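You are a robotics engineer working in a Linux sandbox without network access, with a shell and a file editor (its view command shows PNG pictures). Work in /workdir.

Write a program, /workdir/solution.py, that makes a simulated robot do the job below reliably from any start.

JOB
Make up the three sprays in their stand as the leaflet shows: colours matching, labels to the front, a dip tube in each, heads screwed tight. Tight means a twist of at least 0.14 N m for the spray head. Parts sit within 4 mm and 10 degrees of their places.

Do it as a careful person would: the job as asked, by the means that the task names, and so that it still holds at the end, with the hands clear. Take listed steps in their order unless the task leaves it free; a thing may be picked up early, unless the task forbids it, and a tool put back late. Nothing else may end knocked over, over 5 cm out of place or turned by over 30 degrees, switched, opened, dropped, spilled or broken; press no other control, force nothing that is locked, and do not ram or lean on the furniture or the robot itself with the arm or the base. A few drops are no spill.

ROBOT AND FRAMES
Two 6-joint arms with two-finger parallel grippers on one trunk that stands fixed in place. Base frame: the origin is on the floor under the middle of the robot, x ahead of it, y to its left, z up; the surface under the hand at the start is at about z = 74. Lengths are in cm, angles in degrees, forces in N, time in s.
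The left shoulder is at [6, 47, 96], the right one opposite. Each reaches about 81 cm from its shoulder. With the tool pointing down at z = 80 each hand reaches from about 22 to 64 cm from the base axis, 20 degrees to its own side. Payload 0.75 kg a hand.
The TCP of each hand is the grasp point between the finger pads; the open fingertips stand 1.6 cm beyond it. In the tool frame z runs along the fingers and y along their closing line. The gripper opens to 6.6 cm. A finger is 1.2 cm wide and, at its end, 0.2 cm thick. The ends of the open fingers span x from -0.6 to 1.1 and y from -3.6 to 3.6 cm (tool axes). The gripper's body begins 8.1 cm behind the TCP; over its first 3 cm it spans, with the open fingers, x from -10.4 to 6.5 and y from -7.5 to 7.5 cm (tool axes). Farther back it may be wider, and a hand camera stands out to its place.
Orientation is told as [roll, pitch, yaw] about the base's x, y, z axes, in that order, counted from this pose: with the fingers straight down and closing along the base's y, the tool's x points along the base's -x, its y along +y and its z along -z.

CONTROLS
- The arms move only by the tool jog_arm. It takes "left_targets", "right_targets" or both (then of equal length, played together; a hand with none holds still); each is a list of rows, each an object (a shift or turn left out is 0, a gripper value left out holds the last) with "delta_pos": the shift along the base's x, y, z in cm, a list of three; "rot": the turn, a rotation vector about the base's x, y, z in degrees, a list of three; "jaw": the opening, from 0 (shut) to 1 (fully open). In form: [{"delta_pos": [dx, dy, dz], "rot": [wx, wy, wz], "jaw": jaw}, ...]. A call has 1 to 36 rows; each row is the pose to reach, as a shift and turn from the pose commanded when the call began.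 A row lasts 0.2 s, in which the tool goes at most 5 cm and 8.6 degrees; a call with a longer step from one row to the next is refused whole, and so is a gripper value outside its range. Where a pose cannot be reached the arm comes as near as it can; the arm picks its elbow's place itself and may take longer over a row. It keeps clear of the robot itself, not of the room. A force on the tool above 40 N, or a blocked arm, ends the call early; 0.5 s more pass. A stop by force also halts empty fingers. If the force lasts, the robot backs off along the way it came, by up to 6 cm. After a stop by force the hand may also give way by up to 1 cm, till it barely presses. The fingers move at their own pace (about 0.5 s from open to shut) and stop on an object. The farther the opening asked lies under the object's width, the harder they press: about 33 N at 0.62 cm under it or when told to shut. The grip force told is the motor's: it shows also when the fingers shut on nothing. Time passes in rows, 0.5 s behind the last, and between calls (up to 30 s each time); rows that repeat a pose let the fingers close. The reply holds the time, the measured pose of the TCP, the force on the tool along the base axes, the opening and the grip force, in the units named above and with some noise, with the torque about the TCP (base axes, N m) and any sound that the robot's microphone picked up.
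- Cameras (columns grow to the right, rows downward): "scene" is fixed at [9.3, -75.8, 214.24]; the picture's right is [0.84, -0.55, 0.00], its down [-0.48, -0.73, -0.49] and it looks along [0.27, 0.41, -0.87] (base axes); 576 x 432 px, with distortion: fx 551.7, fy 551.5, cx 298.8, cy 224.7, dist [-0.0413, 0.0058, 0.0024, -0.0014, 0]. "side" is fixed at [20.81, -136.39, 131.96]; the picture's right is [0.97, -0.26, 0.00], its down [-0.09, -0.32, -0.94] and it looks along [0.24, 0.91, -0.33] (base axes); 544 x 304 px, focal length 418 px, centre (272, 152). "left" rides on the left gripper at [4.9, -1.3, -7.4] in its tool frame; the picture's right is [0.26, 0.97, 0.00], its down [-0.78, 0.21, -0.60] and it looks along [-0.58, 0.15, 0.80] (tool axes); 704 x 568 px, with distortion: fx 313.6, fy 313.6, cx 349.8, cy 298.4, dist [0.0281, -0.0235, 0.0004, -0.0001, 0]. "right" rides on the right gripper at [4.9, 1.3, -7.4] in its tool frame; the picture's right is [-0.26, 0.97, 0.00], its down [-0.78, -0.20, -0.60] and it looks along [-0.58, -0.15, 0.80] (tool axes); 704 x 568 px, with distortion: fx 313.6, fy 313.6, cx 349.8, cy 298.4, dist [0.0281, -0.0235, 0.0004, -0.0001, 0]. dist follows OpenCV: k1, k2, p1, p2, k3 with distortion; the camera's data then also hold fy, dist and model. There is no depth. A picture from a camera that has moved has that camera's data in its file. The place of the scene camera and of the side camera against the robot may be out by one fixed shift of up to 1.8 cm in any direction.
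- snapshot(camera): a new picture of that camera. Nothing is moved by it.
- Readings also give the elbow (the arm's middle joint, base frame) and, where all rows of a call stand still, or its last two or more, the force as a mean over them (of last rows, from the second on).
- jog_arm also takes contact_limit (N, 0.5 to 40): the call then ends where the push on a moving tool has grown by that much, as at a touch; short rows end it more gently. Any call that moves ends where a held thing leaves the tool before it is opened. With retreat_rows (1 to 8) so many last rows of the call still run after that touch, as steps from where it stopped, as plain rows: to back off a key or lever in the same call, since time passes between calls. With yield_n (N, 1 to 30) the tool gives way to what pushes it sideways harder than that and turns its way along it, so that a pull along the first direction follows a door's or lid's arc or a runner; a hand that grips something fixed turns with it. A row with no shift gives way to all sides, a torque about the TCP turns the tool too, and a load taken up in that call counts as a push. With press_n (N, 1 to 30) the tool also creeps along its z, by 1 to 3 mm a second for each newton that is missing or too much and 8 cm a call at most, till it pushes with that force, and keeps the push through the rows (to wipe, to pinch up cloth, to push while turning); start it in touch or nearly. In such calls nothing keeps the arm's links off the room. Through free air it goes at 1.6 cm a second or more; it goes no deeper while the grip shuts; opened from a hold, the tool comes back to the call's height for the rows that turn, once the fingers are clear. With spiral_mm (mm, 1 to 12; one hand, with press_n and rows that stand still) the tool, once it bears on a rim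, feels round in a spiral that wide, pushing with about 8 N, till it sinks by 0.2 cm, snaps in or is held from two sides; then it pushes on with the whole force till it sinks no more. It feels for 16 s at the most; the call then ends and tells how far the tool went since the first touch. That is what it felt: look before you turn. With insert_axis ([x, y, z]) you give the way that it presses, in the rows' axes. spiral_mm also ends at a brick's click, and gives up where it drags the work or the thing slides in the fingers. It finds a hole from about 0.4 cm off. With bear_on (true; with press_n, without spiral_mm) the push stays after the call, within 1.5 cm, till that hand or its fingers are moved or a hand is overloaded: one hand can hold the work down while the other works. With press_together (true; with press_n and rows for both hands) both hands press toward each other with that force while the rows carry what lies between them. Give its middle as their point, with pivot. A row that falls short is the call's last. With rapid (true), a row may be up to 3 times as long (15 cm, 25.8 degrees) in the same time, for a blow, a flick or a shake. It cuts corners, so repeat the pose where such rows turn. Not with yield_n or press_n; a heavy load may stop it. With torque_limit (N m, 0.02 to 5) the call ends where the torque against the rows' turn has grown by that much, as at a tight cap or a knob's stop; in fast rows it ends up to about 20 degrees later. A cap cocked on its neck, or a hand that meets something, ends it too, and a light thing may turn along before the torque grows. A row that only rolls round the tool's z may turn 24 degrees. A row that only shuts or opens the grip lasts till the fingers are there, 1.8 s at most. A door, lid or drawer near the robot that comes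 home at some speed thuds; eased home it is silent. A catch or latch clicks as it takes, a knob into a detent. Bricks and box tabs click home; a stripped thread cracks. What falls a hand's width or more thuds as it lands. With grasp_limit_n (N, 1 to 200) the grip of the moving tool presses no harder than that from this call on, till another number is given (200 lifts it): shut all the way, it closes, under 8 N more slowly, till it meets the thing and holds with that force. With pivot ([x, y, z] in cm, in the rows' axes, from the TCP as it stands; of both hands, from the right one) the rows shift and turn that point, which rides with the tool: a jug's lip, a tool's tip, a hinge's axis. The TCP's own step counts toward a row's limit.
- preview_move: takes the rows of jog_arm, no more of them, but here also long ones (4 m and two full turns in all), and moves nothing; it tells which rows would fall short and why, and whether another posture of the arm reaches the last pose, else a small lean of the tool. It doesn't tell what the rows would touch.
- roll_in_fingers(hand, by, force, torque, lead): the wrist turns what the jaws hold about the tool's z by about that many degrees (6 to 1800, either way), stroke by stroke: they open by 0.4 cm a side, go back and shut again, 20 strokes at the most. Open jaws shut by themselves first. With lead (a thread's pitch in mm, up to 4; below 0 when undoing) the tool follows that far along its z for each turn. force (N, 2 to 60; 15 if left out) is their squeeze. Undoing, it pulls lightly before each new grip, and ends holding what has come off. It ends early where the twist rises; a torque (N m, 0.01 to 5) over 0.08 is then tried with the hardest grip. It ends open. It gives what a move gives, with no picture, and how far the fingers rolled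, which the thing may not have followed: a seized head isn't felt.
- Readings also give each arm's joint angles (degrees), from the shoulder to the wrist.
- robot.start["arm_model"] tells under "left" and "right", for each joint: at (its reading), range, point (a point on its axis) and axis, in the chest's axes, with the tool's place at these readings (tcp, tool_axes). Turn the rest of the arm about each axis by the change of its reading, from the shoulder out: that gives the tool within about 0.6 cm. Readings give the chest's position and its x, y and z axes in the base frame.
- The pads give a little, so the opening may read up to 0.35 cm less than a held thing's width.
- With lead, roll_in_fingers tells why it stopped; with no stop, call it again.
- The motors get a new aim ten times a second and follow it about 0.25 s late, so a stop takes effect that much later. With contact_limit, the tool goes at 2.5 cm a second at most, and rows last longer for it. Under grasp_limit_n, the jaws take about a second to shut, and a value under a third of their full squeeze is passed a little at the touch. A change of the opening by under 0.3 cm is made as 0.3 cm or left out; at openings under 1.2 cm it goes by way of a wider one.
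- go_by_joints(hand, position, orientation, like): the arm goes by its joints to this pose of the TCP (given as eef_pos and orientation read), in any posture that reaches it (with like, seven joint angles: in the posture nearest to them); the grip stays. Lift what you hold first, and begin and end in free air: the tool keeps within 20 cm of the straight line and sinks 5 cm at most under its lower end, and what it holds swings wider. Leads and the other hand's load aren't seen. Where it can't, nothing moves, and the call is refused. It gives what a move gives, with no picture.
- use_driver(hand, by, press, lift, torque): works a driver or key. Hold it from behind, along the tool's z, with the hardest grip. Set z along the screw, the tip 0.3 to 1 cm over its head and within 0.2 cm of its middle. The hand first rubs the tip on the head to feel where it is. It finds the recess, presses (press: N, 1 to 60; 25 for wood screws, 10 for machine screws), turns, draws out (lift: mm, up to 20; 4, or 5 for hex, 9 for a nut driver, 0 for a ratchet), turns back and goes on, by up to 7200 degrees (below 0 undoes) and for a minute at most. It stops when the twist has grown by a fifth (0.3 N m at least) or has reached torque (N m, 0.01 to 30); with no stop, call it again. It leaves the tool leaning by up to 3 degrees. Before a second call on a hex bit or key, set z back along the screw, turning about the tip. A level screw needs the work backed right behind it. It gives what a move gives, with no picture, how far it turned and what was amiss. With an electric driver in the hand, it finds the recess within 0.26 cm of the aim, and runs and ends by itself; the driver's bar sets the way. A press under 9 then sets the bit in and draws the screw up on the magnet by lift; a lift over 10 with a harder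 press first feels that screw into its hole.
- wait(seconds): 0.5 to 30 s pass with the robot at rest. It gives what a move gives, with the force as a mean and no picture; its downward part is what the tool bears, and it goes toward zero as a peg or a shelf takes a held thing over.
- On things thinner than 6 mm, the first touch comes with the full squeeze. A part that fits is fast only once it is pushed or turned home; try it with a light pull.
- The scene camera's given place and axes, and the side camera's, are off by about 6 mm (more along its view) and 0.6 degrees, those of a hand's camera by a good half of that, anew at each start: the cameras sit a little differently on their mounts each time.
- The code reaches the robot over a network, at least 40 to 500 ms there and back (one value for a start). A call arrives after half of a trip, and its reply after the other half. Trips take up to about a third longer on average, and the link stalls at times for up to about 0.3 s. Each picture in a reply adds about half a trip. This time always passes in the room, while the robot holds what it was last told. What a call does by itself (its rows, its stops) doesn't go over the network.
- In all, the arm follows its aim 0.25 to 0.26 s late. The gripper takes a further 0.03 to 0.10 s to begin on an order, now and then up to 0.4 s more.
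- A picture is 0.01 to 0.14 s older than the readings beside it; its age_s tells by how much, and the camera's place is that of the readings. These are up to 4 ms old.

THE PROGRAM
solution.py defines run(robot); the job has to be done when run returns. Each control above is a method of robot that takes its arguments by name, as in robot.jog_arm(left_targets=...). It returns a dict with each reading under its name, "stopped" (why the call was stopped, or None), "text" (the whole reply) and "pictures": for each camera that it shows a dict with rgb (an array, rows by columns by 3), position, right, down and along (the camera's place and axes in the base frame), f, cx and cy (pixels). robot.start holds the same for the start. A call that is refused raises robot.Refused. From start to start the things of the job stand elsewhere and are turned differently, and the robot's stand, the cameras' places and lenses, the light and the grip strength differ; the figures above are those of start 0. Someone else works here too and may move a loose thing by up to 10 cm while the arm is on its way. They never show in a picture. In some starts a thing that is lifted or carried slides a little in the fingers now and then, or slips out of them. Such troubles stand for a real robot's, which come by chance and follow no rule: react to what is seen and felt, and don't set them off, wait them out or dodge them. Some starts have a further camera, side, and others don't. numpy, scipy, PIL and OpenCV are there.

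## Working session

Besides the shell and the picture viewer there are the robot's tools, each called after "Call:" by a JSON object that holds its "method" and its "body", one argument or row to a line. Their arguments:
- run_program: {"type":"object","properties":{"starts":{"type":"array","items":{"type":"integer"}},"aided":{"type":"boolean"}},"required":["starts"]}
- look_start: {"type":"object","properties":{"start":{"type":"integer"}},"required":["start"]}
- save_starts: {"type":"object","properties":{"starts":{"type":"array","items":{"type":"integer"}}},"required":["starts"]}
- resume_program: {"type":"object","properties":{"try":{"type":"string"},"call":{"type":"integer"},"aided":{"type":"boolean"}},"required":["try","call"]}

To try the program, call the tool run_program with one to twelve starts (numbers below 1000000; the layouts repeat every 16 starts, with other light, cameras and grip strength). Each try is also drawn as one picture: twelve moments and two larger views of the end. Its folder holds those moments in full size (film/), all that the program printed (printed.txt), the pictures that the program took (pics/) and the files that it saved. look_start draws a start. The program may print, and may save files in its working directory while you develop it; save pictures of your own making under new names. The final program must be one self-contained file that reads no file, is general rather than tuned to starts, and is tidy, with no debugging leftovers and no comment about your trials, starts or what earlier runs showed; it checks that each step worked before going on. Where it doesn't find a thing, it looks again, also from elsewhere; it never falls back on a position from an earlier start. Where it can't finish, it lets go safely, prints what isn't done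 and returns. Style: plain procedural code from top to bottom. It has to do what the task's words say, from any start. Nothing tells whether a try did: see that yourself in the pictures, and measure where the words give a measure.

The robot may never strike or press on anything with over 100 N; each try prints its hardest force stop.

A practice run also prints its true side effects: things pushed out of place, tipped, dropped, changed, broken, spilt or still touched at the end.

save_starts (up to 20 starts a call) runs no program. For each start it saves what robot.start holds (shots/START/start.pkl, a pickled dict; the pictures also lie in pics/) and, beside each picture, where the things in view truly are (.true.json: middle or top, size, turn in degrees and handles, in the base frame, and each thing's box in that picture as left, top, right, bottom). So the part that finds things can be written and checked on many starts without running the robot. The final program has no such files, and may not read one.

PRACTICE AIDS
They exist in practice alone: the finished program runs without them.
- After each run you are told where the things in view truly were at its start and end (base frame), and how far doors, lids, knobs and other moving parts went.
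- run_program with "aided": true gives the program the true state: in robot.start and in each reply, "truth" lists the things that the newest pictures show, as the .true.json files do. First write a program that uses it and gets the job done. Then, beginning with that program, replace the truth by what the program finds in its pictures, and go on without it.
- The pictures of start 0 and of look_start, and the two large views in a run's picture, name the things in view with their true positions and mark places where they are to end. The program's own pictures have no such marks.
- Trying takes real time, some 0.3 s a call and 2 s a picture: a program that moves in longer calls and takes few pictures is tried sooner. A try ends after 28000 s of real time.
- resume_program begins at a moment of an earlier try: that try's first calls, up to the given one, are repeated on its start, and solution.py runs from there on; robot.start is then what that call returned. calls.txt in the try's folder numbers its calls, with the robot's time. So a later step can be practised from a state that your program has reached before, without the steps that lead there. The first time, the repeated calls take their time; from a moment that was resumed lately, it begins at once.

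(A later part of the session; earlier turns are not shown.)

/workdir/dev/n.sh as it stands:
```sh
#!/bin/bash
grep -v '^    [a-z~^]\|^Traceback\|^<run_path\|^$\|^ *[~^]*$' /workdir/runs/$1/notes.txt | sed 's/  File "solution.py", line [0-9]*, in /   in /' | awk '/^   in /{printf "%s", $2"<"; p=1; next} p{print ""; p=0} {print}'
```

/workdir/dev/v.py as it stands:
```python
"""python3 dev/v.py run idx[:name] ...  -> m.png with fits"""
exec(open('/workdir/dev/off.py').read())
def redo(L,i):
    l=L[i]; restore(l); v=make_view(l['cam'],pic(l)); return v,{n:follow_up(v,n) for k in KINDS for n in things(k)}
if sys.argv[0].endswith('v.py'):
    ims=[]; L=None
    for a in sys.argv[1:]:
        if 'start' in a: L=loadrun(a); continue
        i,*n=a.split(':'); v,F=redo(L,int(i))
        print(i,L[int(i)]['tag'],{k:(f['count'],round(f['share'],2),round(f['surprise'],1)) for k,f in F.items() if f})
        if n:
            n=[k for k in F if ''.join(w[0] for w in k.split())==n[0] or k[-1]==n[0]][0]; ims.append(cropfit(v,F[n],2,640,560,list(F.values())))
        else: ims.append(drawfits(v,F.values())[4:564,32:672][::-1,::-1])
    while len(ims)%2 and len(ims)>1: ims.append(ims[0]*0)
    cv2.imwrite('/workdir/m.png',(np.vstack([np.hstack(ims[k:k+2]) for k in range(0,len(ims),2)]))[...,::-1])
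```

```bash
cd /workdir && python3 dev/c.py 027_start165 left 529 537; python3 dev/c.py 027_start165 left 565 571; python3 dev/v.py 027_start165 147 148 156 165; grep -n "def hand_balls" -A22 src/p2_shapes.py
```

```text
529 {right_tar: (10, {delta_pos: [-5.88, -31.94, -2.9], rot: [0.7, -4.98, -22.63]})} [28.37, 46.4, 106.41] [-3.7, -2.1, 2.6] [9.1, -1.5, 5.2] 6.61 [-1.7, -27.2, 0.0, 115.4, 3.6, 89.7, 0.8]
530 {left_targ: (16, {delta_pos: [23.42, -32.66, -26.01], rot: [-33.85, -30.69, -110.5]})} [51.17, 14.18, 80.14] [0.9, -41.3, -114.6] [-15.8, 7.4, 4.3] 3.19 [22.4, 54.0, 0.0, 63.2, 44.4, 70.5, -110.3]
531 {seconds: 0.5} [51.12, 14.08, 80.08] [0.9, -41.3, -114.7] [-14.6, 6.9, 3.3] 3.19 [22.4, 54.0, 0.0, 63.1, 44.4, 70.5, -110.4]
533 {left_targ: (2, {delta_pos: [-0.87, -1.96, -2.97], rot: [-1.08, 0.79, -0.39]})} [51.38, 12.72, 79.1] [1.8, -42.9, -113.9] [-14.8, 15.3, 19.6] 3.3 [23.2, 56.2, 0.0, 61.7, 46.9, 68.7, -110.5]
534 {left_targ: (2, {delta_pos: [-1.43, -0.33, -2.33], rot: [1.25, 1.11, -1.98]})} [51.44, 12.61, 79.15] [1.8, -43.2, -113.9] [1.6, -0.5, -0.3] 3.19 [23.3, 56.3, 0.0, 61.4, 47.1, 68.8, -110.5]
535 {seconds: 0.5} [51.44, 12.62, 79.15] [1.9, -43.2, -113.9] [-8.6, 3.5, 1.5] 3.19 [23.3, 56.3, 0.0, 61.4, 47.1, 68.8, -110.5]
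536 {left_targ: (3, {jaw: 1.0}), grasp_lim: 200} [51.4, 12.71, 79.09] [1.7, -42.9, -113.8] [-9.7, 3.8, 1.6] 6.61 [23.3, 56.3, 0.0, 61.4, 46.9, 68.8, -110.3]
537 {left_targ: (3, {delta_pos: [1.91, 2.29, 5.95], rot: [-1.04, -3.01, 0.1]})} [52.92, 15.02, 83.06] [3.6, -43.0, -114.8] [-2.3, -0.9, -6.0] 6.61 [20.4, 52.4, 0.0, 61.0, 45.7, 72.6, -109.8]
565 {seconds: 0.5} [51.46, 14.41, 79.9] [-0.3, 42.2, 66.0] [-15.9, 7.5, 5.9] 3.22 [21.8, 55.0, 0.0, 61.9, 45.1, 71.5, 69.5]
567 {left_targ: (2, {delta_pos: [-1.03, -1.96, -3.15], rot: [-0.34, -0.27, -1.16]})} [51.0, 12.09, 78.75] [-1.3, 43.4, 65.5] [-14.3, 6.8, 20.5] 3.25 [23.9, 57.2, 0.0, 60.6, 47.3, 69.4, 69.4]
568 {left_targ: (2, {delta_pos: [-0.86, 0.63, -2.37], rot: [1.81, 0.56, -1.2]})} [51.06, 11.91, 78.63] [-1.7, 43.2, 65.3] [4.1, -0.9, 31.3] 3.3 [24.1, 57.3, 0.0, 60.4, 47.2, 69.0, 69.5]
569 {left_targ: (2, {delta_pos: [-0.41, 0.83, -1.9], rot: [1.12, 0.44, -0.76]})} [51.01, 11.92, 78.68] [-1.2, 43.2, 65.8] [-11.6, 4.7, 2.0] 3.22 [24.0, 57.3, 0.0, 60.5, 47.2, 69.1, 69.9]
570 {seconds: 0.5} [51.01, 11.92, 78.68] [-1.2, 43.2, 65.8] [-11.7, 5.1, 2.3] 3.22 [24.0, 57.3, 0.0, 60.5, 47.2, 69.1, 69.9]
571 {left_targ: (3, {jaw: 1.0}), grasp_lim: 200} [51.11, 11.92, 78.65] [-1.6, 43.1, 65.6] [7.2, -2.3, -1.0] 6.61 [24.1, 57.3, 0.0, 60.5, 47.1, 68.8, 69.7]
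147 aim<grasp<pick<pick {'stand': (63, np.float64(0.52), 0.5), 'green bottle': (60, np.float64(0.79), 1.3), 'pink bottle': (44, np.float64(0.95), 0.4), 'dip tube 3': (85, np.float64(0.83), 0.6)}
148 survey<survey {'stand': (54, np.float64(0.93), 0.3), 'blue bottle': (32, np.float64(0.85), 0.1), 'green bottle': (16, np.float64(0.96), 0.1), 'pink bottle': (14, np.float64(0.96), 0.2), 'blue head': (10, np.float64(0.95), 0.2), 'green head': (27, np.float64(0.93), 0.1), 'pink head': (14, np.float64(0.96), 0.2), 'dip tube 3': (45, np.float64(0.92), 0.2)}
156 aim<grasp<pick<pick {'stand': (42, np.float64(0.48), 0.9), 'dip tube 3': (133, np.float64(0.92), 1.2)}
165 aim<grasp<pick<pick {'stand': (42, np.float64(0.21), 0.2), 'green bottle': (61, np.float64(0.77), 0.8), 'pink bottle': (25, np.float64(1.0), 0.2), 'dip tube 3': (85, np.float64(0.09), 0.2)}
104:def hand_balls(gap):
105-    """Balls (x, y, z, radius) that cover a gripper, in its tool frame."""
106-    fingers = [(x, side * (gap / 2 + y), z, radius) for side in (-1, 1) for x, y, z, radius in
107-               ((0.33, 0.1, 1.1, 0.5), (0.3, 0.3, 0.2, 0.7), (0.2, 0.6, -1.2, 1.1), (0, 1.1, -3, 1.8), (0, 1.9, -5.5, 2.6))]
108-    body = [(x, y, -9.6, 2.3) for x in (-9, -6, -3, 0, 2.5, 5) for y in (-6, -3, 0, 3, 6) if x > -7 or abs(y) < 4]
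109-    return np.array(fingers + body + [(4.9, 0, -7.4, 2.3), (-7, 0, -12.5, 3), (0, 0, -13, 5), (0, 0, -17, 4), (0, 0, -20, 4)])
110-
111-
112-def shape_balls(parts):
113-    """Small balls that fill the parts' bounding boxes."""
114-    balls = []
115-    for piece in parts:
116-        radius = min(0.8, piece["half"].min())
117-        spans = [np.linspace(-h, h, 1 + math.ceil(h - 0.2)) if h > 0.2 else [0] for h in piece["half"] - radius]
118-        balls += [(*(piece["middle"] + point), radius) for point in box(*spans)]
119-    return np.array(balls)
120-
121-
122-def shape_skin(parts, paint, count=150):
123-    """Points spread over the parts of one paint, and normals as long as the area that each stands for."""
124-    hulls = [ConvexHull(piece["points"]) for piece in parts if piece["paint"] == paint]
125-    corners = np.vstack([hull.points[hull.simplices] for hull in hulls])
126-    normals = np.vstack([hull.equations[:, :3] for hull in hulls])
```

View /workdir/m.png

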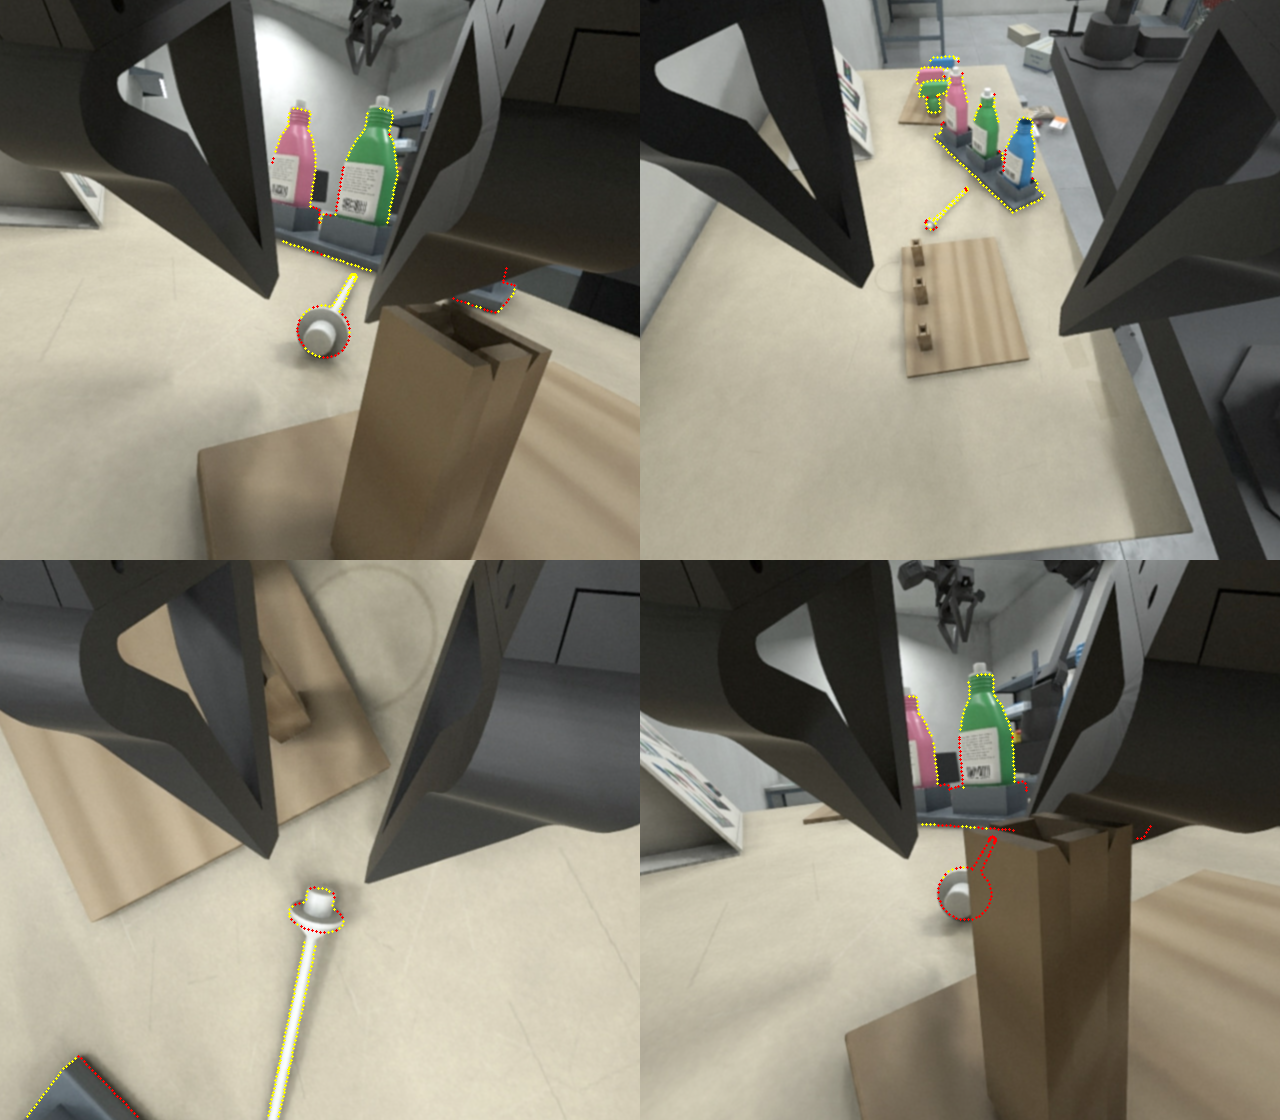

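```bash
cd /workdir && for s in 167 171; do dev/n.sh 027_start$s | cut -c1-200 | grep -A62 'STAGED dip tube' | grep -E 'carry|#|TROUBLE|STOP|surveyed' | head -24; echo; done; grep -n "def in_socket" -A5 src/*.py
```

```text
c472 t724 TROUBLE STAGED dip tube 1 at [43.5  -2.02]
work<next_step<carry<place<stage<
c499 t762 placed dip tube 1 surveyed [44.55  0.32 75.24] lean 84
c499 t762 carry dip tube 1 left tube to blue bottle [0. 0.] cost 19.2 tilt -45
   #141 c503 l aim<grasp<pick<pick: s(76 0.22 0.7) dt1(136 0.91 1.2)
c506 t777 STOP stopped in row 2 (left hand): the force on the tool passed its limit at 47 N (the readings are from after the stop); the commanded pose is now the mea
c506 t778 TROUBLE the left hand met something
next_step<carry<pick<
c534 t819 placed dip tube 1 surveyed [44.58  0.37 75.21] lean 84
c534 t819 carry dip tube 1 left tube to blue bottle [0. 0.] cost 19.6 tilt 45
   #150 c538 l aim<grasp<pick<pick: s(105 0.43 0.7) pb(31 1.00 0.1) gh(17 1.00 0.2) dt1(84 0.76 0.6)
c541 t832 STOP stopped in row 2 (left hand): the force on the tool passed its limit at 44 N (the readings are from after the stop); the commanded pose is now the mea
c541 t833 TROUBLE the left hand met something
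next_step<carry<pick<
c569 t871 placed dip tube 1 surveyed [44.58  0.44 75.24] lean 85
c569 t871 carry dip tube 1 left tube to blue bottle [0. 0.] cost 18.9 tilt 45
   #159 c573 l aim<grasp<pick<pick: s(111 0.39 0.6) pb(30 1.00 0.2) gh(16 1.00 0.3) dt1(84 0.82 0.5)
c576 t884 STOP stopped in row 1 (left hand): the force on the tool passed its limit at 41 N (the readings are from after the stop); the commanded pose is now the mea
c576 t885 TROUBLE the left hand met something
next_step<carry<pick<
c604 t922 placed dip tube 1 surveyed [44.52  0.43 75.24] lean 85
c604 t922 carry dip tube 1 left tube to blue bottle [0. 0.] cost 18.8 tilt 45
   #168 c608 l aim<grasp<pick<pick: s(113 0.39 0.6) pb(31 1.00 0.1) gh(17 1.00 0.3) dt1(84 0.77 0.4)
c611 t935 STOP stopped in row 1 (left hand): the force on the tool passed its limit at 42 N (the readings are from after the stop); the commanded pose is now the mea

c535 t759 TROUBLE STAGED dip tube 1 at [39.85 -0.6 ]
work<next_step<carry<place<stage<
c561 t793 TROUBLE the dip tube 1 is not to be seen
c588 t837 placed dip tube 1 surveyed [39.38  1.93 77.56] lean 77
c588 t837 carry dip tube 1 left tube to pink bottle [0. 0.] cost 4.1 tilt 15
   #159 c592 l aim<grasp<pick<pick: s(129 0.39 1.1) gh(34 0.95 1.5) dt1(43 0.28 0.8)
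c592 t849 TROUBLE the dip tube 1 is not where it was
next_step<carry<pick<
c620 t888 placed dip tube 1 surveyed [39.55  1.63 77.36] lean 77
c620 t888 carry dip tube 1 left tube to pink bottle [0. 0.] cost 5.9 tilt 15
   #168 c624 l aim<grasp<pick<pick: s(130 0.38 1.2) gh(34 0.91 1.2) dt1(43 0.17 0.7)
c624 t899 TROUBLE the dip tube 1 is not where it was
next_step<carry<pick<
c652 t937 placed dip tube 1 surveyed [39.53  1.61 77.26] lean 78
c652 t937 carry dip tube 1 left tube to pink bottle [0. 0.] cost 5.8 tilt 15
   #177 c656 l aim<grasp<pick<pick: s(126 0.44 1.2) gh(24 1.00 1.0) dt1(43 0.28 0.4)
c656 t947 TROUBLE the dip tube 1 is not where it was
next_step<carry<pick<
c684 t986 placed dip tube 1 surveyed [39.53  1.47 77.23] lean 78
c684 t986 carry dip tube 1 left tube to pink bottle [0. 0.] cost 4.6 tilt 15
   #186 c688 l aim<grasp<pick<pick: s(115 0.43 1.0) gh(32 0.92 0.9) dt1(58 0.22 0.6)
c688 t997 TROUBLE the dip tube 1 is not where it was
next_step<carry<pick<
c691 t1001 TROUBLE GIVEN UP dip tube 1

src/p6_look.py:6:def in_socket(name):
src/p6_look.py-7-    return nodes[name]["kind"] == "tube" and not nodes[name]["parent"] and lean(world(name)[:3, 2]) < 10
src/p6_look.py-8-
src/p6_look.py-9-
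src/p6_look.py-10-def track(view, name, reach=36):
src/p6_look.py-11-    """Fit a thing or a hand in a view and correct the model by it. Returns the fit, or None if it is out of sight."""
```

```bash
cd /workdir && for s in 162 167 171 163; do echo == $s; dev/n.sh 027_start$s | cut -c1-180 | grep -A110 'STAGED [a-z]* head' | grep -E 'carry|#|TROUBLE|STOP|surveyed' | head -22; done
```

```text
== 162
c724 t1006 TROUBLE STAGED green head at [ 32.13 -37.08]
work<next_step<carry<place<stage<
c751 t1043 placed green head surveyed [ 32.15 -39.19  75.4 ] lean 98
c751 t1043 carry green head right collar to green bottle [0. 0.] cost 22.9 tilt -60
   #206 c754 r aim<grasp<pick<pick: s(110 0.82 1.0) gh(139 0.82 0.5)
c757 t1056 STOP stopped in row 1 (right hand): the force on the tool passed its limit at 51 N (the readings are from after the stop); the commanded pose is now the me
c757 t1057 TROUBLE the right hand met something
next_step<carry<pick<
c786 t1095 placed green head surveyed [ 32.75 -38.53  75.39] lean 98
c786 t1095 carry green head right collar to green bottle [0. 0.] cost 24.3 tilt 60
   #215 c789 r aim<grasp<pick<pick: s(70 0.26 0.3) bb(16 1.00 0.1) gh(231 0.91 1.5)
   #216 c793 r aim<grasp<pick<pick: s(71 0.30 0.4) bb(15 1.00 0.1) gh(238 0.90 0.6)
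   #217 c797 r aim<grasp<pick<pick: s(48 0.06 0.1) bb(17 1.00 0.1) gh(332 0.69 1.4)
   #218 c800 r aim<grasp<pick<pick: s(66 0.14 0.1) bb(19 1.00 0.1) gh(333 0.76 2.6)
   #219 c804 r pick<pick: s(14 0.79 0.3) gh(326 0.82 2.1)
   #220 c807 r lower<place<place: s(82 0.99 0.9) bb(18 0.96 0.2) gh(301 0.90 0.7) ph(110 0.86 0.7) dt2(44 0.98 0.6)
   #221 c810 l aim<lower<place<place: s(51 0.92 0.3) bb(84 0.82 0.7) gb(35 0.97 0.1) pb(15 0.98 0.3) gh(72 0.86 0.4) ph(37 0.88 0.2) dt1(10 0.75 0.2) dt2(33 1.00 0.2)
   #222 c812 r aim<lower<place<place: s(82 0.98 0.5) bb(18 0.94 0.1) gh(301 0.89 1.2) ph(110 0.86 0.3) dt2(43 0.99 0.2)
   #223 c815 l aim<lower<place<place: s(51 0.94 0.3) bb(83 0.83 0.3) gb(35 0.97 0.1) pb(15 0.98 0.2) gh(67 0.88 0.3) ph(38 0.87 0.3) dt2(33 1.00 0.1)
   #224 c817 r aim<lower<place<place: s(85 0.96 0.6) bb(18 0.91 0.3) gh(302 0.89 0.6) ph(112 0.85 0.2) dt2(40 0.96 0.5)
   #225 c821 l is_in_line<lower<place<place: s(52 0.94 0.2) bb(83 0.83 0.1) gb(27 0.96 0.2) pb(15 0.98 0.1) gh(64 0.92 0.5) ph(36 0.84 0.2) dt2(33 1.00 0.1)
   #226 c823 r is_in_line<lower<place<place: s(83 1.00 0.5) bb(35 0.94 0.1) gh(300 0.90 0.8) ph(79 0.78 0.3) dt2(52 0.98 0.4)
== 167
c816 t1260 TROUBLE STAGED green head at [ 44.99 -31.42]
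work<next_step<carry<place<stage<
c844 t1299 placed green head surveyed [ 45.37 -32.56  75.64] lean 96
c844 t1299 carry blue head right head to blue bottle [0. 0.] cost 0.8 tilt 0
   #229 c847 r aim<grasp<pick<pick: bh(157 0.94 0.5)
   #230 c850 r aim<grasp<pick<pick: bh(223 0.87 0.7)
   #231 c854 r pick<pick: bh(192 0.87 0.7)
   #232 c857 r lower<place<place: s(65 0.92 0.1) pb(15 1.00 0.5) bh(166 0.87 0.4) ph(78 0.96 0.4)
   #233 c860 l aim<lower<place<place: s(100 0.78 0.4) bb(77 0.80 0.3) gb(44 0.97 0.3) pb(15 0.93 0.1) bh(77 0.94 0.3) gh(34 0.99 0.7) ph(46 0.76 0.3) dt2(19 0.73 0.1)
   #234 c862 r aim<lower<place<place: s(64 0.92 0.3) pb(15 1.00 0.2) bh(166 0.85 0.7) ph(78 0.96 0.2)
   #235 c865 l aim<lower<place<place: s(100 0.78 0.2) bb(70 0.78 0.1) gb(44 0.97 0.1) pb(15 0.93 0.1) bh(72 0.94 0.2) gh(34 0.99 0.3) ph(46 0.78 0.1) dt2(19 0.59 0.0)
   #236 c867 r aim<lower<place<place: s(65 0.91 0.5) pb(17 1.00 0.1) bh(164 0.86 0.3) ph(83 0.97 0.3) dt2(14 1.00 0.2)
   #237 c871 l is_in_line<lower<place<place: s(100 0.78 0.2) bb(61 0.76 0.3) gb(44 0.97 0.1) pb(15 0.93 0.1) bh(76 0.98 0.6) gh(34 0.99 0.2) ph(46 0.78 0.1) dt2(19 0.64 0.0)
   #238 c873 r is_in_line<lower<place<place: s(64 0.92 0.4) gb(20 0.92 0.5) pb(18 1.00 0.2) bh(164 0.88 0.4) ph(95 0.92 0.6) dt2(18 0.94 0.5)
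   #239 c881 r aim<grasp<tighten: s(82 1.00 0.2) gb(36 0.95 0.5) bh(124 0.99 0.8) dt2(22 0.98 0.5)
   #240 c885 r aim<grasp<tighten: s(84 1.00 0.2) gb(51 0.97 0.3) bh(164 0.93 0.8)
   #241 c893 r aim<grasp<tighten: s(77 0.99 0.2) gb(36 0.91 0.4) bh(136 0.94 0.6) dt2(20 1.00 0.5)
   #242 c897 r aim<grasp<tighten: s(67 0.99 0.4) gb(45 1.00 0.6) bh(195 0.91 1.1)
   #243 c905 r aim<grasp<tighten: s(84 0.98 0.4) gb(36 0.97 0.4) bh(123 0.99 0.7) dt2(19 0.94 0.3)
   #244 c909 r aim<grasp<tighten: s(84 0.99 0.4) gb(52 0.97 0.3) bh(165 0.92 0.7)
   #245 c917 r aim<grasp<tighten: s(75 0.97 0.5) gb(39 0.89 0.2) bh(134 0.97 0.5) dt2(21 1.00 0.6)
   #246 c920 r aim<grasp<tighten: s(74 0.97 1.1) gb(48 0.97 0.7) bh(188 0.90 1.1)
== 171
c893 t1300 TROUBLE STAGED green head at [ 46.39 -19.38]
work<next_step<carry<place<stage<
c921 t1341 placed green head surveyed [ 45.51 -18.5   75.56] lean 97
c921 t1341 carry green head right collar to green bottle [0. 0.] cost 23.2 tilt -60
   #243 c924 r aim<grasp<pick<pick: s(60 0.95 0.2) gh(145 0.91 0.3)
   #244 c929 r aim<grasp<pick<pick: gh(172 0.84 2.3)
   #245 c934 r aim<grasp<pick<pick: gh(172 0.84 2.0)
c936 t1361 STOP stopped in row 1 (right hand): the force on the tool passed its limit at 40 N (the readings are from after the stop); the commanded pose is now the me
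c936 t1362 TROUBLE the right hand met something
carry<pick<
c965 t1400 placed green head surveyed [ 46.48 -18.51  75.65] lean 98
c965 t1400 carry green head right collar to green bottle [0. 0.] cost 24.1 tilt -60
   #254 c968 r aim<grasp<pick<pick: s(59 0.66 0.2) gh(154 0.88 1.1)
   #255 c971 r aim<grasp<pick<pick: s(58 0.41 0.1) gh(154 0.81 0.9)
   #256 c976 r aim<grasp<pick<pick: gh(170 0.85 0.7)
   #257 c981 r aim<grasp<pick<pick: gh(171 0.88 0.9)
   #258 c986 r aim<grasp<pick<pick: gh(173 0.87 1.5)
c989 t1424 TROUBLE the right hand met something
carry<pick<
c1018 t1467 placed green head surveyed [ 48.08 -19.36  75.67] lean 98
c1018 t1467 carry green head right collar to green bottle [0. 0.] cost 32.9 tilt -75
   #267 c1021 r aim<grasp<pick<pick: s(57 0.00 0.0) gh(132 0.88 1.4)
== 163
c849 t1356 TROUBLE STAGED green head at [ 42.84 -19.56]
work<next_step<carry<place<stage<
c876 t1398 placed green head surveyed [ 42.65 -20.5   75.59] lean 97
c876 t1398 carry blue head right head to blue bottle [0. 0.] cost 1.1 tilt 0
   #235 c879 r aim<grasp<pick<pick: bh(162 0.94 0.6)
   #236 c882 r aim<grasp<pick<pick: bh(230 0.87 0.8)
   #237 c886 r pick<pick: bh(203 0.87 0.5)
   #238 c889 r lower<place<place: s(64 1.00 0.5) pb(11 1.00 0.2) bh(175 0.81 0.4) ph(81 0.96 0.3)
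   #239 c892 l aim<lower<place<place: s(151 0.92 0.9) bb(69 0.98 0.6) gb(48 0.91 0.6) pb(44 0.80 0.6) bh(82 0.89 0.6) gh(17 1.00 0.2) ph(22 1.00 0.5) dt1(14 0.83 0.2) dt2(16 0.81 0
   #240 c894 r aim<lower<place<place: s(64 1.00 0.3) pb(11 1.00 0.1) bh(174 0.81 1.4) ph(81 0.96 0.1)
   #241 c898 l aim<lower<place<place: s(142 0.92 0.4) bb(67 0.98 0.3) gb(48 0.91 0.2) pb(45 0.80 0.3) bh(75 0.87 0.6) gh(17 1.00 0.1) ph(22 0.99 0.3) dt2(16 0.81 0.1)
   #242 c900 r aim<lower<place<place: s(62 0.98 0.2) pb(10 1.00 0.1) bh(173 0.81 0.6) ph(85 0.98 0.4) dt2(15 0.97 0.2)
   #243 c904 l is_in_line<lower<place<place: s(139 0.91 0.5) bb(58 1.00 0.3) gb(49 0.90 0.2) pb(45 0.77 0.3) bh(73 0.92 0.2) gh(17 1.00 0.1) ph(22 1.00 0.2) dt2(16 0.77 0.1)
   #244 c906 r is_in_line<lower<place<place: s(63 0.98 0.2) gb(12 0.91 0.2) pb(13 1.00 0.1) bh(170 0.83 0.5) ph(90 0.94 0.4) dt2(21 0.98 0.5)
   #245 c914 r aim<grasp<tighten: s(84 1.00 0.3) bh(125 0.98 0.9)
   #246 c919 r aim<grasp<tighten: s(89 1.00 0.7) bh(172 0.92 1.1)
   #247 c927 r aim<grasp<tighten: s(69 1.00 0.2) bh(132 0.98 0.5)
   #248 c932 r aim<grasp<tighten: s(59 1.00 0.2) bh(191 0.90 1.1)
   #249 c935 r aim<grasp<tighten: s(61 1.00 0.6) bh(200 0.89 0.8)
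   #250 c943 r aim<grasp<tighten: s(85 1.00 0.4) bh(123 0.98 0.7)
   #251 c946 r aim<grasp<tighten: s(87 1.00 1.0) bh(168 0.95 1.0)
   #252 c954 r aim<grasp<tighten: s(73 1.00 0.3) bh(138 0.97 0.6)
```

```bash
cd /workdir && python3 dev/v.py 027_start167 141 150 >/dev/null; cp m.png /tmp/a.png; python3 dev/v.py 027_start171 157 159 243 245 > /dev/null; cp m.png /tmp/b.png; python3 dev/v.py 027_start162 206 215 >/dev/null; python3 -c "
import cv2,numpy as np
a=[cv2.imread(f) for f in ('/tmp/a.png','/tmp/b.png','m.png')]
print([x.shape for x in a])
m=np.vstack(a); h=m.shape[0]//2; m=np.hstack([m[:h],m[h:]]); cv2.imwrite('m.png',cv2.resize(m,None,fx=.72,fy=.72,interpolation=cv2.INTER_AREA))"; dev/n.sh 027_start163 | cut -c1-200 | awk '/carry green head right collar/{p=1} p' | head -60
```

```text
[(560, 1280, 3), (1120, 1280, 3), (560, 1280, 3)]
c975 t1584 carry green head right collar to green bottle [0. 0.] cost 74.1 tilt -60
   #257 c978 r aim<grasp<pick<pick: s(112 0.96 0.6) pb(77 0.88 0.9) gh(149 0.82 0.6)
   #258 c981 r aim<grasp<pick<pick: s(115 0.97 0.6) pb(65 0.94 0.2) gh(160 0.84 1.1)
   #259 c986 r aim<grasp<pick<pick: s(115 0.89 1.2) gh(204 0.79 0.8)
   #260 c991 r aim<grasp<pick<pick: s(115 0.95 1.0) gh(206 0.80 1.1)
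   #261 c996 r aim<grasp<pick<pick: s(113 0.95 0.5) gh(202 0.61 3.5)
   #262 c1001 r aim<grasp<pick<pick: s(114 0.90 0.4) gh(207 0.79 1.0)
c1005 t1618 STOP stopped in row 1 (right hand): the force on the tool passed its limit at 43 N (the readings are from after the stop); the commanded pose is now the me
   #263 c1008 r pick<pick: s(108 0.82 0.6) pb(68 0.56 0.4) gh(187 0.07 1.0)
   #264 c1011 r lower<place<place: gb(88 0.86 0.4) bh(70 0.88 0.6) gh(186 0.02 0.6) dt2(54 0.63 1.3)
   #265 c1014 l aim<lower<place<place: s(49 0.94 0.6) bb(48 0.79 1.2) gb(36 1.00 0.4) pb(15 0.98 0.5) bh(83 0.89 0.9) gh(68 0.07 0.4) ph(37 0.95 0.5) dt2(15 1.00 0.6)
   #266 c1016 r aim<lower<place<place: gb(88 0.89 0.3) bh(70 0.89 0.3) gh(186 0.02 0.4) dt2(54 0.67 1.1)
c1016 t1641 TROUBLE the green head is not where it was
next_step<carry<place<place<lower<aim<
   #267 c1019 r get_clear: gb(88 0.88 0.3) bh(70 0.87 0.2) gh(186 0.02 0.3) dt2(54 0.68 1.0)
   #273 c1036 l check_hold: s(35 0.86 0.7) gb(16 0.97 0.2) bh(104 0.81 0.6) gh(55 0.04 0.2)
c1036 t1671 carry green head right collar to green bottle [0. 0.] cost 17.5 tilt -60
   #274 c1040 r lower<place<place: gb(78 0.93 0.4) bh(78 0.83 0.4) gh(185 0.01 0.0) ph(27 0.11 0.3) dt2(71 0.63 0.2)
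   #275 c1043 l aim<lower<place<place: s(73 0.86 0.8) bb(75 0.73 1.0) gb(48 0.98 0.8) pb(16 0.98 0.5) bh(57 0.93 0.7) gh(72 0.06 0.1) ph(45 0.93 0.4) dt2(21 1.00 0.6)
   #276 c1045 r aim<lower<place<place: gb(78 0.91 1.1) bh(80 0.74 1.1) gh(185 0.01 0.1) ph(25 0.17 0.3) dt2(71 0.61 0.8)
c1045 t1690 TROUBLE the green head is not where it was
next_step<carry<place<place<lower<aim<
   #277 c1048 r get_clear: gb(78 0.91 0.7) bh(79 0.86 0.9) gh(185 0.01 0.0) ph(25 0.12 0.4) dt2(71 0.62 0.6)
   #283 c1065 l check_hold: s(31 0.94 0.8) gb(48 0.98 0.6) pb(12 1.00 0.1) bh(112 0.94 0.7) gh(101 0.05 0.6) ph(51 0.96 0.6) dt2(21 0.98 0.5)
c1065 t1722 carry green head right collar to green bottle [0. 0.] cost 17.5 tilt -60
   #284 c1069 r lower<place<place: gb(86 0.89 0.8) pb(25 0.99 0.5) bh(74 0.88 0.8) gh(185 0.01 0.1) dt2(55 0.62 1.1)
   #285 c1072 l aim<lower<place<place: s(110 0.96 0.7) bb(24 0.73 0.1) gb(31 0.97 0.5) bh(67 0.96 0.2) gh(80 0.06 0.3) ph(46 0.99 0.2)
   #286 c1074 r aim<lower<place<place: gb(89 0.89 0.4) pb(26 0.99 0.3) bh(75 0.80 0.6) gh(185 0.02 0.1) dt2(54 0.76 0.2)
c1074 t1739 TROUBLE the green head is not where it was
next_step<carry<place<place<lower<aim<
   #287 c1077 r get_clear: gb(88 0.88 0.4) pb(25 1.00 0.1) bh(75 0.82 0.4) gh(185 0.02 0.1) dt2(54 0.74 0.2)
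   #293 c1094 l check_hold: s(40 0.93 0.8) gb(32 0.98 0.5) bh(118 0.94 1.0) gh(60 0.08 0.8) ph(25 1.00 0.4)
c1094 t1771 carry green head right collar to green bottle [0. 0.] cost 17.5 tilt -60
   #294 c1098 r lower<place<place: gb(77 0.91 0.7) bh(80 0.82 0.7) gh(185 0.01 0.0) ph(25 0.17 0.1) dt2(73 0.65 0.3)
   #295 c1101 l aim<lower<place<place: s(113 0.97 0.8) bb(23 0.77 0.3) gb(32 0.92 0.5) bh(66 0.98 0.5) gh(88 0.05 0.3) ph(44 0.99 0.1) dt2(11 0.90 0.4)
   #296 c1103 r aim<lower<place<place: gb(77 0.93 0.5) bh(79 0.88 0.6) gh(185 0.01 0.0) ph(25 0.17 0.1) dt2(73 0.64 0.2)
c1103 t1787 TROUBLE the green head is not where it was
next_step<carry<place<place<lower<aim<
   #297 c1106 r get_clear: gb(77 0.94 0.4) bh(79 0.85 0.4) gh(185 0.01 0.0) ph(25 0.17 0.1) dt2(73 0.65 0.2)
c1106 t1791 TROUBLE there is no room to put the green head down
work<put_down<
   #298 c1109 r get_clear: gb(77 0.92 0.3) bh(79 0.87 0.4) gh(185 0.01 0.0) ph(25 0.17 0.1) dt2(73 0.65 0.2)
   #304 c1126 l check_hold: s(96 0.96 0.7) gb(18 0.96 0.3) bh(74 0.97 0.6) gh(67 0.05 0.6) ph(26 0.99 0.2)
c1126 t1825 carry green head right collar to green bottle [0. 0.] cost 17.5 tilt -60
   #305 c1130 r lower<place<place: gb(94 0.82 0.5) pb(31 0.98 0.2) bh(73 0.84 1.2) gh(182 0.01 0.5) dt2(48 0.68 0.2)
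   #306 c1133 l aim<lower<place<place: s(76 0.87 1.0) bb(53 0.98 0.8) gb(33 1.00 0.6) pb(14 0.98 0.2) bh(68 0.93 0.7) gh(69 0.08 0.3) ph(41 0.95 0.3) dt2(14 1.00 0.7)
   #307 c1135 r aim<lower<place<place: gb(94 0.83 0.3) pb(32 0.98 0.1) bh(73 0.84 0.6) gh(182 0.01 0.5) dt2(48 0.70 0.2)
c1135 t1843 TROUBLE the green head is not where it was
next_step<carry<place<place<lower<aim<
   #308 c1138 r get_clear: gb(94 0.84 0.2) pb(32 0.98 0.1) bh(73 0.88 0.4) gh(182 0.01 0.5) dt2(48 0.72 0.2)
   #314 c1155 l check_hold: s(47 0.94 0.4) gb(18 0.98 0.2) bh(78 0.95 0.6) gh(55 0.06 0.3) ph(13 1.00 0.2)
c1155 t1874 carry green head right collar to green bottle [0. 0.] cost 17.5 tilt -60
   #315 c1159 r lower<place<place: gb(77 0.90 0.5) bh(79 0.82 0.7) gh(184 0.01 0.0) ph(27 0.17 0.2) dt2(73 0.64 0.6)
   #316 c1162 l aim<lower<place<place: s(52 0.92 0.5) bb(40 0.98 0.5) gb(49 1.00 0.3) pb(15 0.98 0.1) bh(80 0.90 0.7) gh(71 0.08 0.2) ph(41 0.94 0.2) dt2(20 1.00 0.8)
   #317 c1164 r aim<lower<place<place: gb(77 0.91 0.3) bh(78 0.81 0.7) gh(185 0.01 0.0) ph(28 0.16 0.2) dt2(73 0.66 0.5)
c1164 t1891 TROUBLE the green head is not where it was
next_step<carry<place<place<lower<aim<
   #318 c1167 r get_clear: gb(78 0.89 0.3) bh(78 0.80 0.4) gh(185 0.01 0.0) ph(28 0.16 0.3) dt2(73 0.65 0.4)
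c1167 t1895 TROUBLE there is no room to put the green head down
work<put_down<
```

View /workdir/m.png

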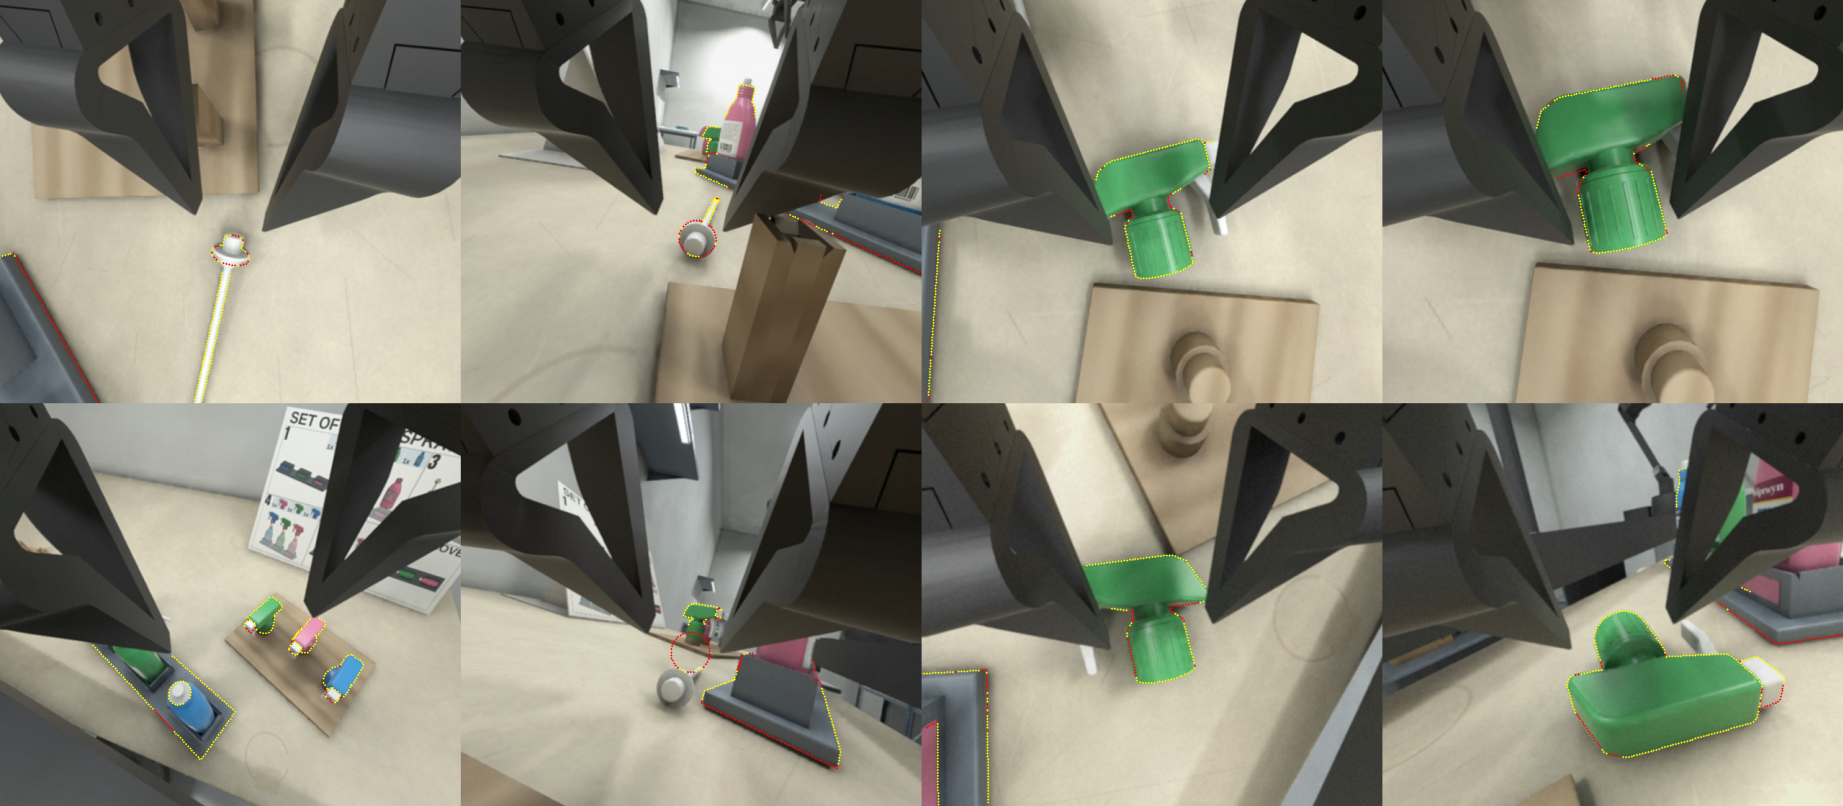

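```bash
cd /workdir && grep -n "DECK" src/*.py; sed -n 1,60p src/p3_world.py; dev/n.sh 027_start162 | cut -c1-200 | grep -B8 -A30 'STAGED pause' | head -70
```

```text
src/p2_shapes.py:87:DECK = part(box(np.linspace(-15, 18, 8), np.linspace(-62, 62, 32), (78, 83.5)), None)
src/p4_vision.py:109:    placed += [(PALM, to_camera @ world(OTHER[view["hand"]])), (DECK, to_camera)]
src/p5_motion.py:61:    least = box_distance(DECK, centres) - 1
# ---------------------------------------------------------------- world model
# Every node (arm, hand, camera, thing) has a pose in its parent and six error terms in one
# covariance matrix, so that a picture corrects the things and the arms together.

nodes = {}
state = {}
JOINT_DOUBT = (0.8, 0.6, 0.6, 3.0, 1.8, 3.2)
HAND_DOUBT = np.array([0.3, 0.3, 0.3, 0.1, 0.1, 0.12])


class Trouble(Exception):
    """A step did not work; the job looks again and goes on."""


def add_node(name, parent, pose, doubt, **more):
    if name not in nodes:
        nodes[name] = {"slot": slice(len(state["cov"]), len(state["cov"]) + 6)}
        state["cov"] = np.pad(state["cov"], (0, 6))
    nodes[name].update(more)
    reset_node(name, parent, pose, doubt)


def reset_node(name, parent, pose, doubt):
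    slot = nodes[name]["slot"]
    nodes[name].update(parent=parent, pose=pose)
    state["cov"][slot] = state["cov"][:, slot] = 0
    add_doubt(name, doubt)


def add_doubt(name, doubt):
    slot = nodes[name]["slot"]
    state["cov"][slot, slot] += np.diag(np.square(doubt))


def world(name):
    return EYE if name is None else world(nodes[name]["parent"]) @ nodes[name]["pose"]


def lineage(name):
    return [] if name is None else [name] + lineage(nodes[name]["parent"])


def sensitivity(name, frame):
    """How the error terms move a node, as a nudge in the axes of frame."""
    out = np.zeros((6, len(state["cov"])))
    for link in lineage(name):
        node = nodes[link]
        if "offset" in node:
            frames = arm_frames(node["hand"], joints(node["hand"]) + node["offset"])
            axes = [adjoint(inv(frame) @ joint)[:, axis] for joint, axis in zip(frames, (2, 1, 1, 0, 1, 0))]
            out[:, node["slot"]] = np.array(axes).T * MIRROR[node["hand"]]
        else:
            out[:, node["slot"]] = adjoint(inv(frame) @ world(link))
    return out


def relative_sensitivity(name, base):
    frame = world(name)
    return sensitivity(name, frame) - sensitivity(base, frame)

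   #79 c286 r place<place: s(156 0.88 0.4) gb(18 1.00 0.1) pb(70 0.97 1.3) dt1(13 1.00 0.3) dt2(13 0.92 0.1) dt3(38 0.99 0.9)
c286 t410 placed dip tube 3 [-0.1  -0.16 -0.02 -0.14  0.07  0.  ]
        true [39.1, -25.2, 83.4] y108.0 t0 z[76.2, 90.6] | est-true [ 0.44 -0.05 -0.1 ] y-164.7 t0.2
c286 t410 carry dip tube 2 left tube to blue bottle [0. 0.] cost 7.9 tilt -22
c286 t410 STAGED grip 0
   #80 c290 l aim<grasp<pick<pick: s(86 0.95 0.9) bb(72 0.84 0.7) gb(61 0.84 0.5) pb(33 0.95 0.8) bh(12 0.88 0.2) gh(20 0.97 0.1) dt2(50 0.90 0.9) dt3(19 1.00 0.5)
   #81 c293 l aim<grasp<pick<pick: s(93 0.95 0.3) bb(91 0.84 0.1) gb(65 0.80 0.3) pb(29 0.95 0.6) dt2(74 0.90 0.5)
   #82 c299 l pick<pick: s(23 0.96 0.1) gb(40 0.78 0.2) pb(19 1.00 0.1) bh(25 0.90 0.2) gh(13 0.96 0.1) ph(12 0.94 0.0) dt2(104 0.71 0.9)
c299 t429 TROUBLE STAGED pause
work<next_step<carry<place<
   #83 c302 l get_clear: s(23 0.96 0.0) gb(40 0.78 0.0) pb(19 1.00 0.1) bh(25 0.90 0.1) gh(13 1.00 0.1) ph(12 0.94 0.1) dt2(101 0.68 0.4)
   #89 c319 r check_hold: s(43 1.00 0.2) dt1(17 0.97 0.5) dt2(40 0.71 0.5)
c319 t454 carry dip tube 2 left tube to green bottle [0. 0.] cost inf tilt 0
c319 t454 TROUBLE no hand can bring the dip tube 2 to its place
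work<next_step<carry<
   #90 c322 l get_clear: s(23 0.96 0.3) gb(41 0.78 0.4) pb(19 1.00 0.1) bh(26 0.90 0.6) gh(13 0.92 0.2) ph(14 0.98 0.1) dt2(103 0.70 0.2)
   #96 c339 r check_hold: s(60 1.00 0.5) gb(12 0.91 0.3) dt2(19 1.00 0.7)
c339 t481 carry dip tube 2 left tube to green bottle [0. 0.] cost inf tilt 0
c339 t481 TROUBLE no hand can bring the dip tube 2 to its place
work<next_step<carry<
   #97 c342 l get_clear: s(22 0.95 0.1) gb(41 0.78 0.2) pb(18 1.00 0.1) bh(26 0.87 0.5) gh(13 1.00 0.2) ph(14 0.95 0.1) dt2(103 0.62 0.2)
   #103 c359 r check_hold: s(57 0.93 0.5) dt1(41 0.99 0.8) dt2(85 0.98 1.2)
c359 t509 carry dip tube 2 left tube to green bottle [0. 0.] cost inf tilt 0
c359 t509 TROUBLE no hand can bring the dip tube 2 to its place
work<next_step<carry<
   #104 c362 l get_clear: s(22 0.95 0.0) gb(41 0.78 0.2) pb(19 1.00 0.1) bh(25 0.91 0.1) gh(13 1.00 0.1) ph(14 0.98 0.1) dt2(103 0.72 0.6)
c393 t556 carry dip tube 1 left tube to blue bottle [0. 0.] cost 8.1 tilt -22
   #113 c397 l aim<grasp<pick<pick: s(53 0.87 0.1) pb(12 0.92 0.1) dt1(82 0.96 0.5) dt2(46 0.95 0.8)
   #114 c400 l aim<grasp<pick<pick: s(55 0.78 0.5) dt1(80 0.94 0.5) dt2(40 0.93 0.4)
   #115 c403 l aim<grasp<pick<pick: s(47 0.70 0.4) pb(13 1.00 0.1) dt1(102 0.94 0.5) dt2(40 0.92 0.2)
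   #116 c409 l pick<pick: s(79 0.94 0.6) bb(15 0.14 0.0) dt1(158 0.60 1.7)
c414 t594 TROUBLE STAGED dip tube 1 at [50.23 11.58]
work<next_step<carry<place<stage<
c440 t627 placed dip tube 1 surveyed [51.28 14.31 75.31] lean 85
        true [50.1, 10.1, 74.8] y-8.0 t86 z[72.7, 76.8] | est-true [-0.    0.06  0.1 ] y172.6 t84.9
c440 t627 carry dip tube 1 left tube to green bottle [0. 0.] cost 22.7 tilt -45
   #125 c444 l aim<grasp<pick<pick: dt1(125 0.85 0.7) dt2(103 0.78 1.0)
   #126 c449 l aim<grasp<pick<pick: dt1(150 0.87 0.4) dt2(96 0.60 0.6)
   #127 c455 l pick<pick: dt1(139 0.88 1.0) dt2(55 0.91 0.5)
```

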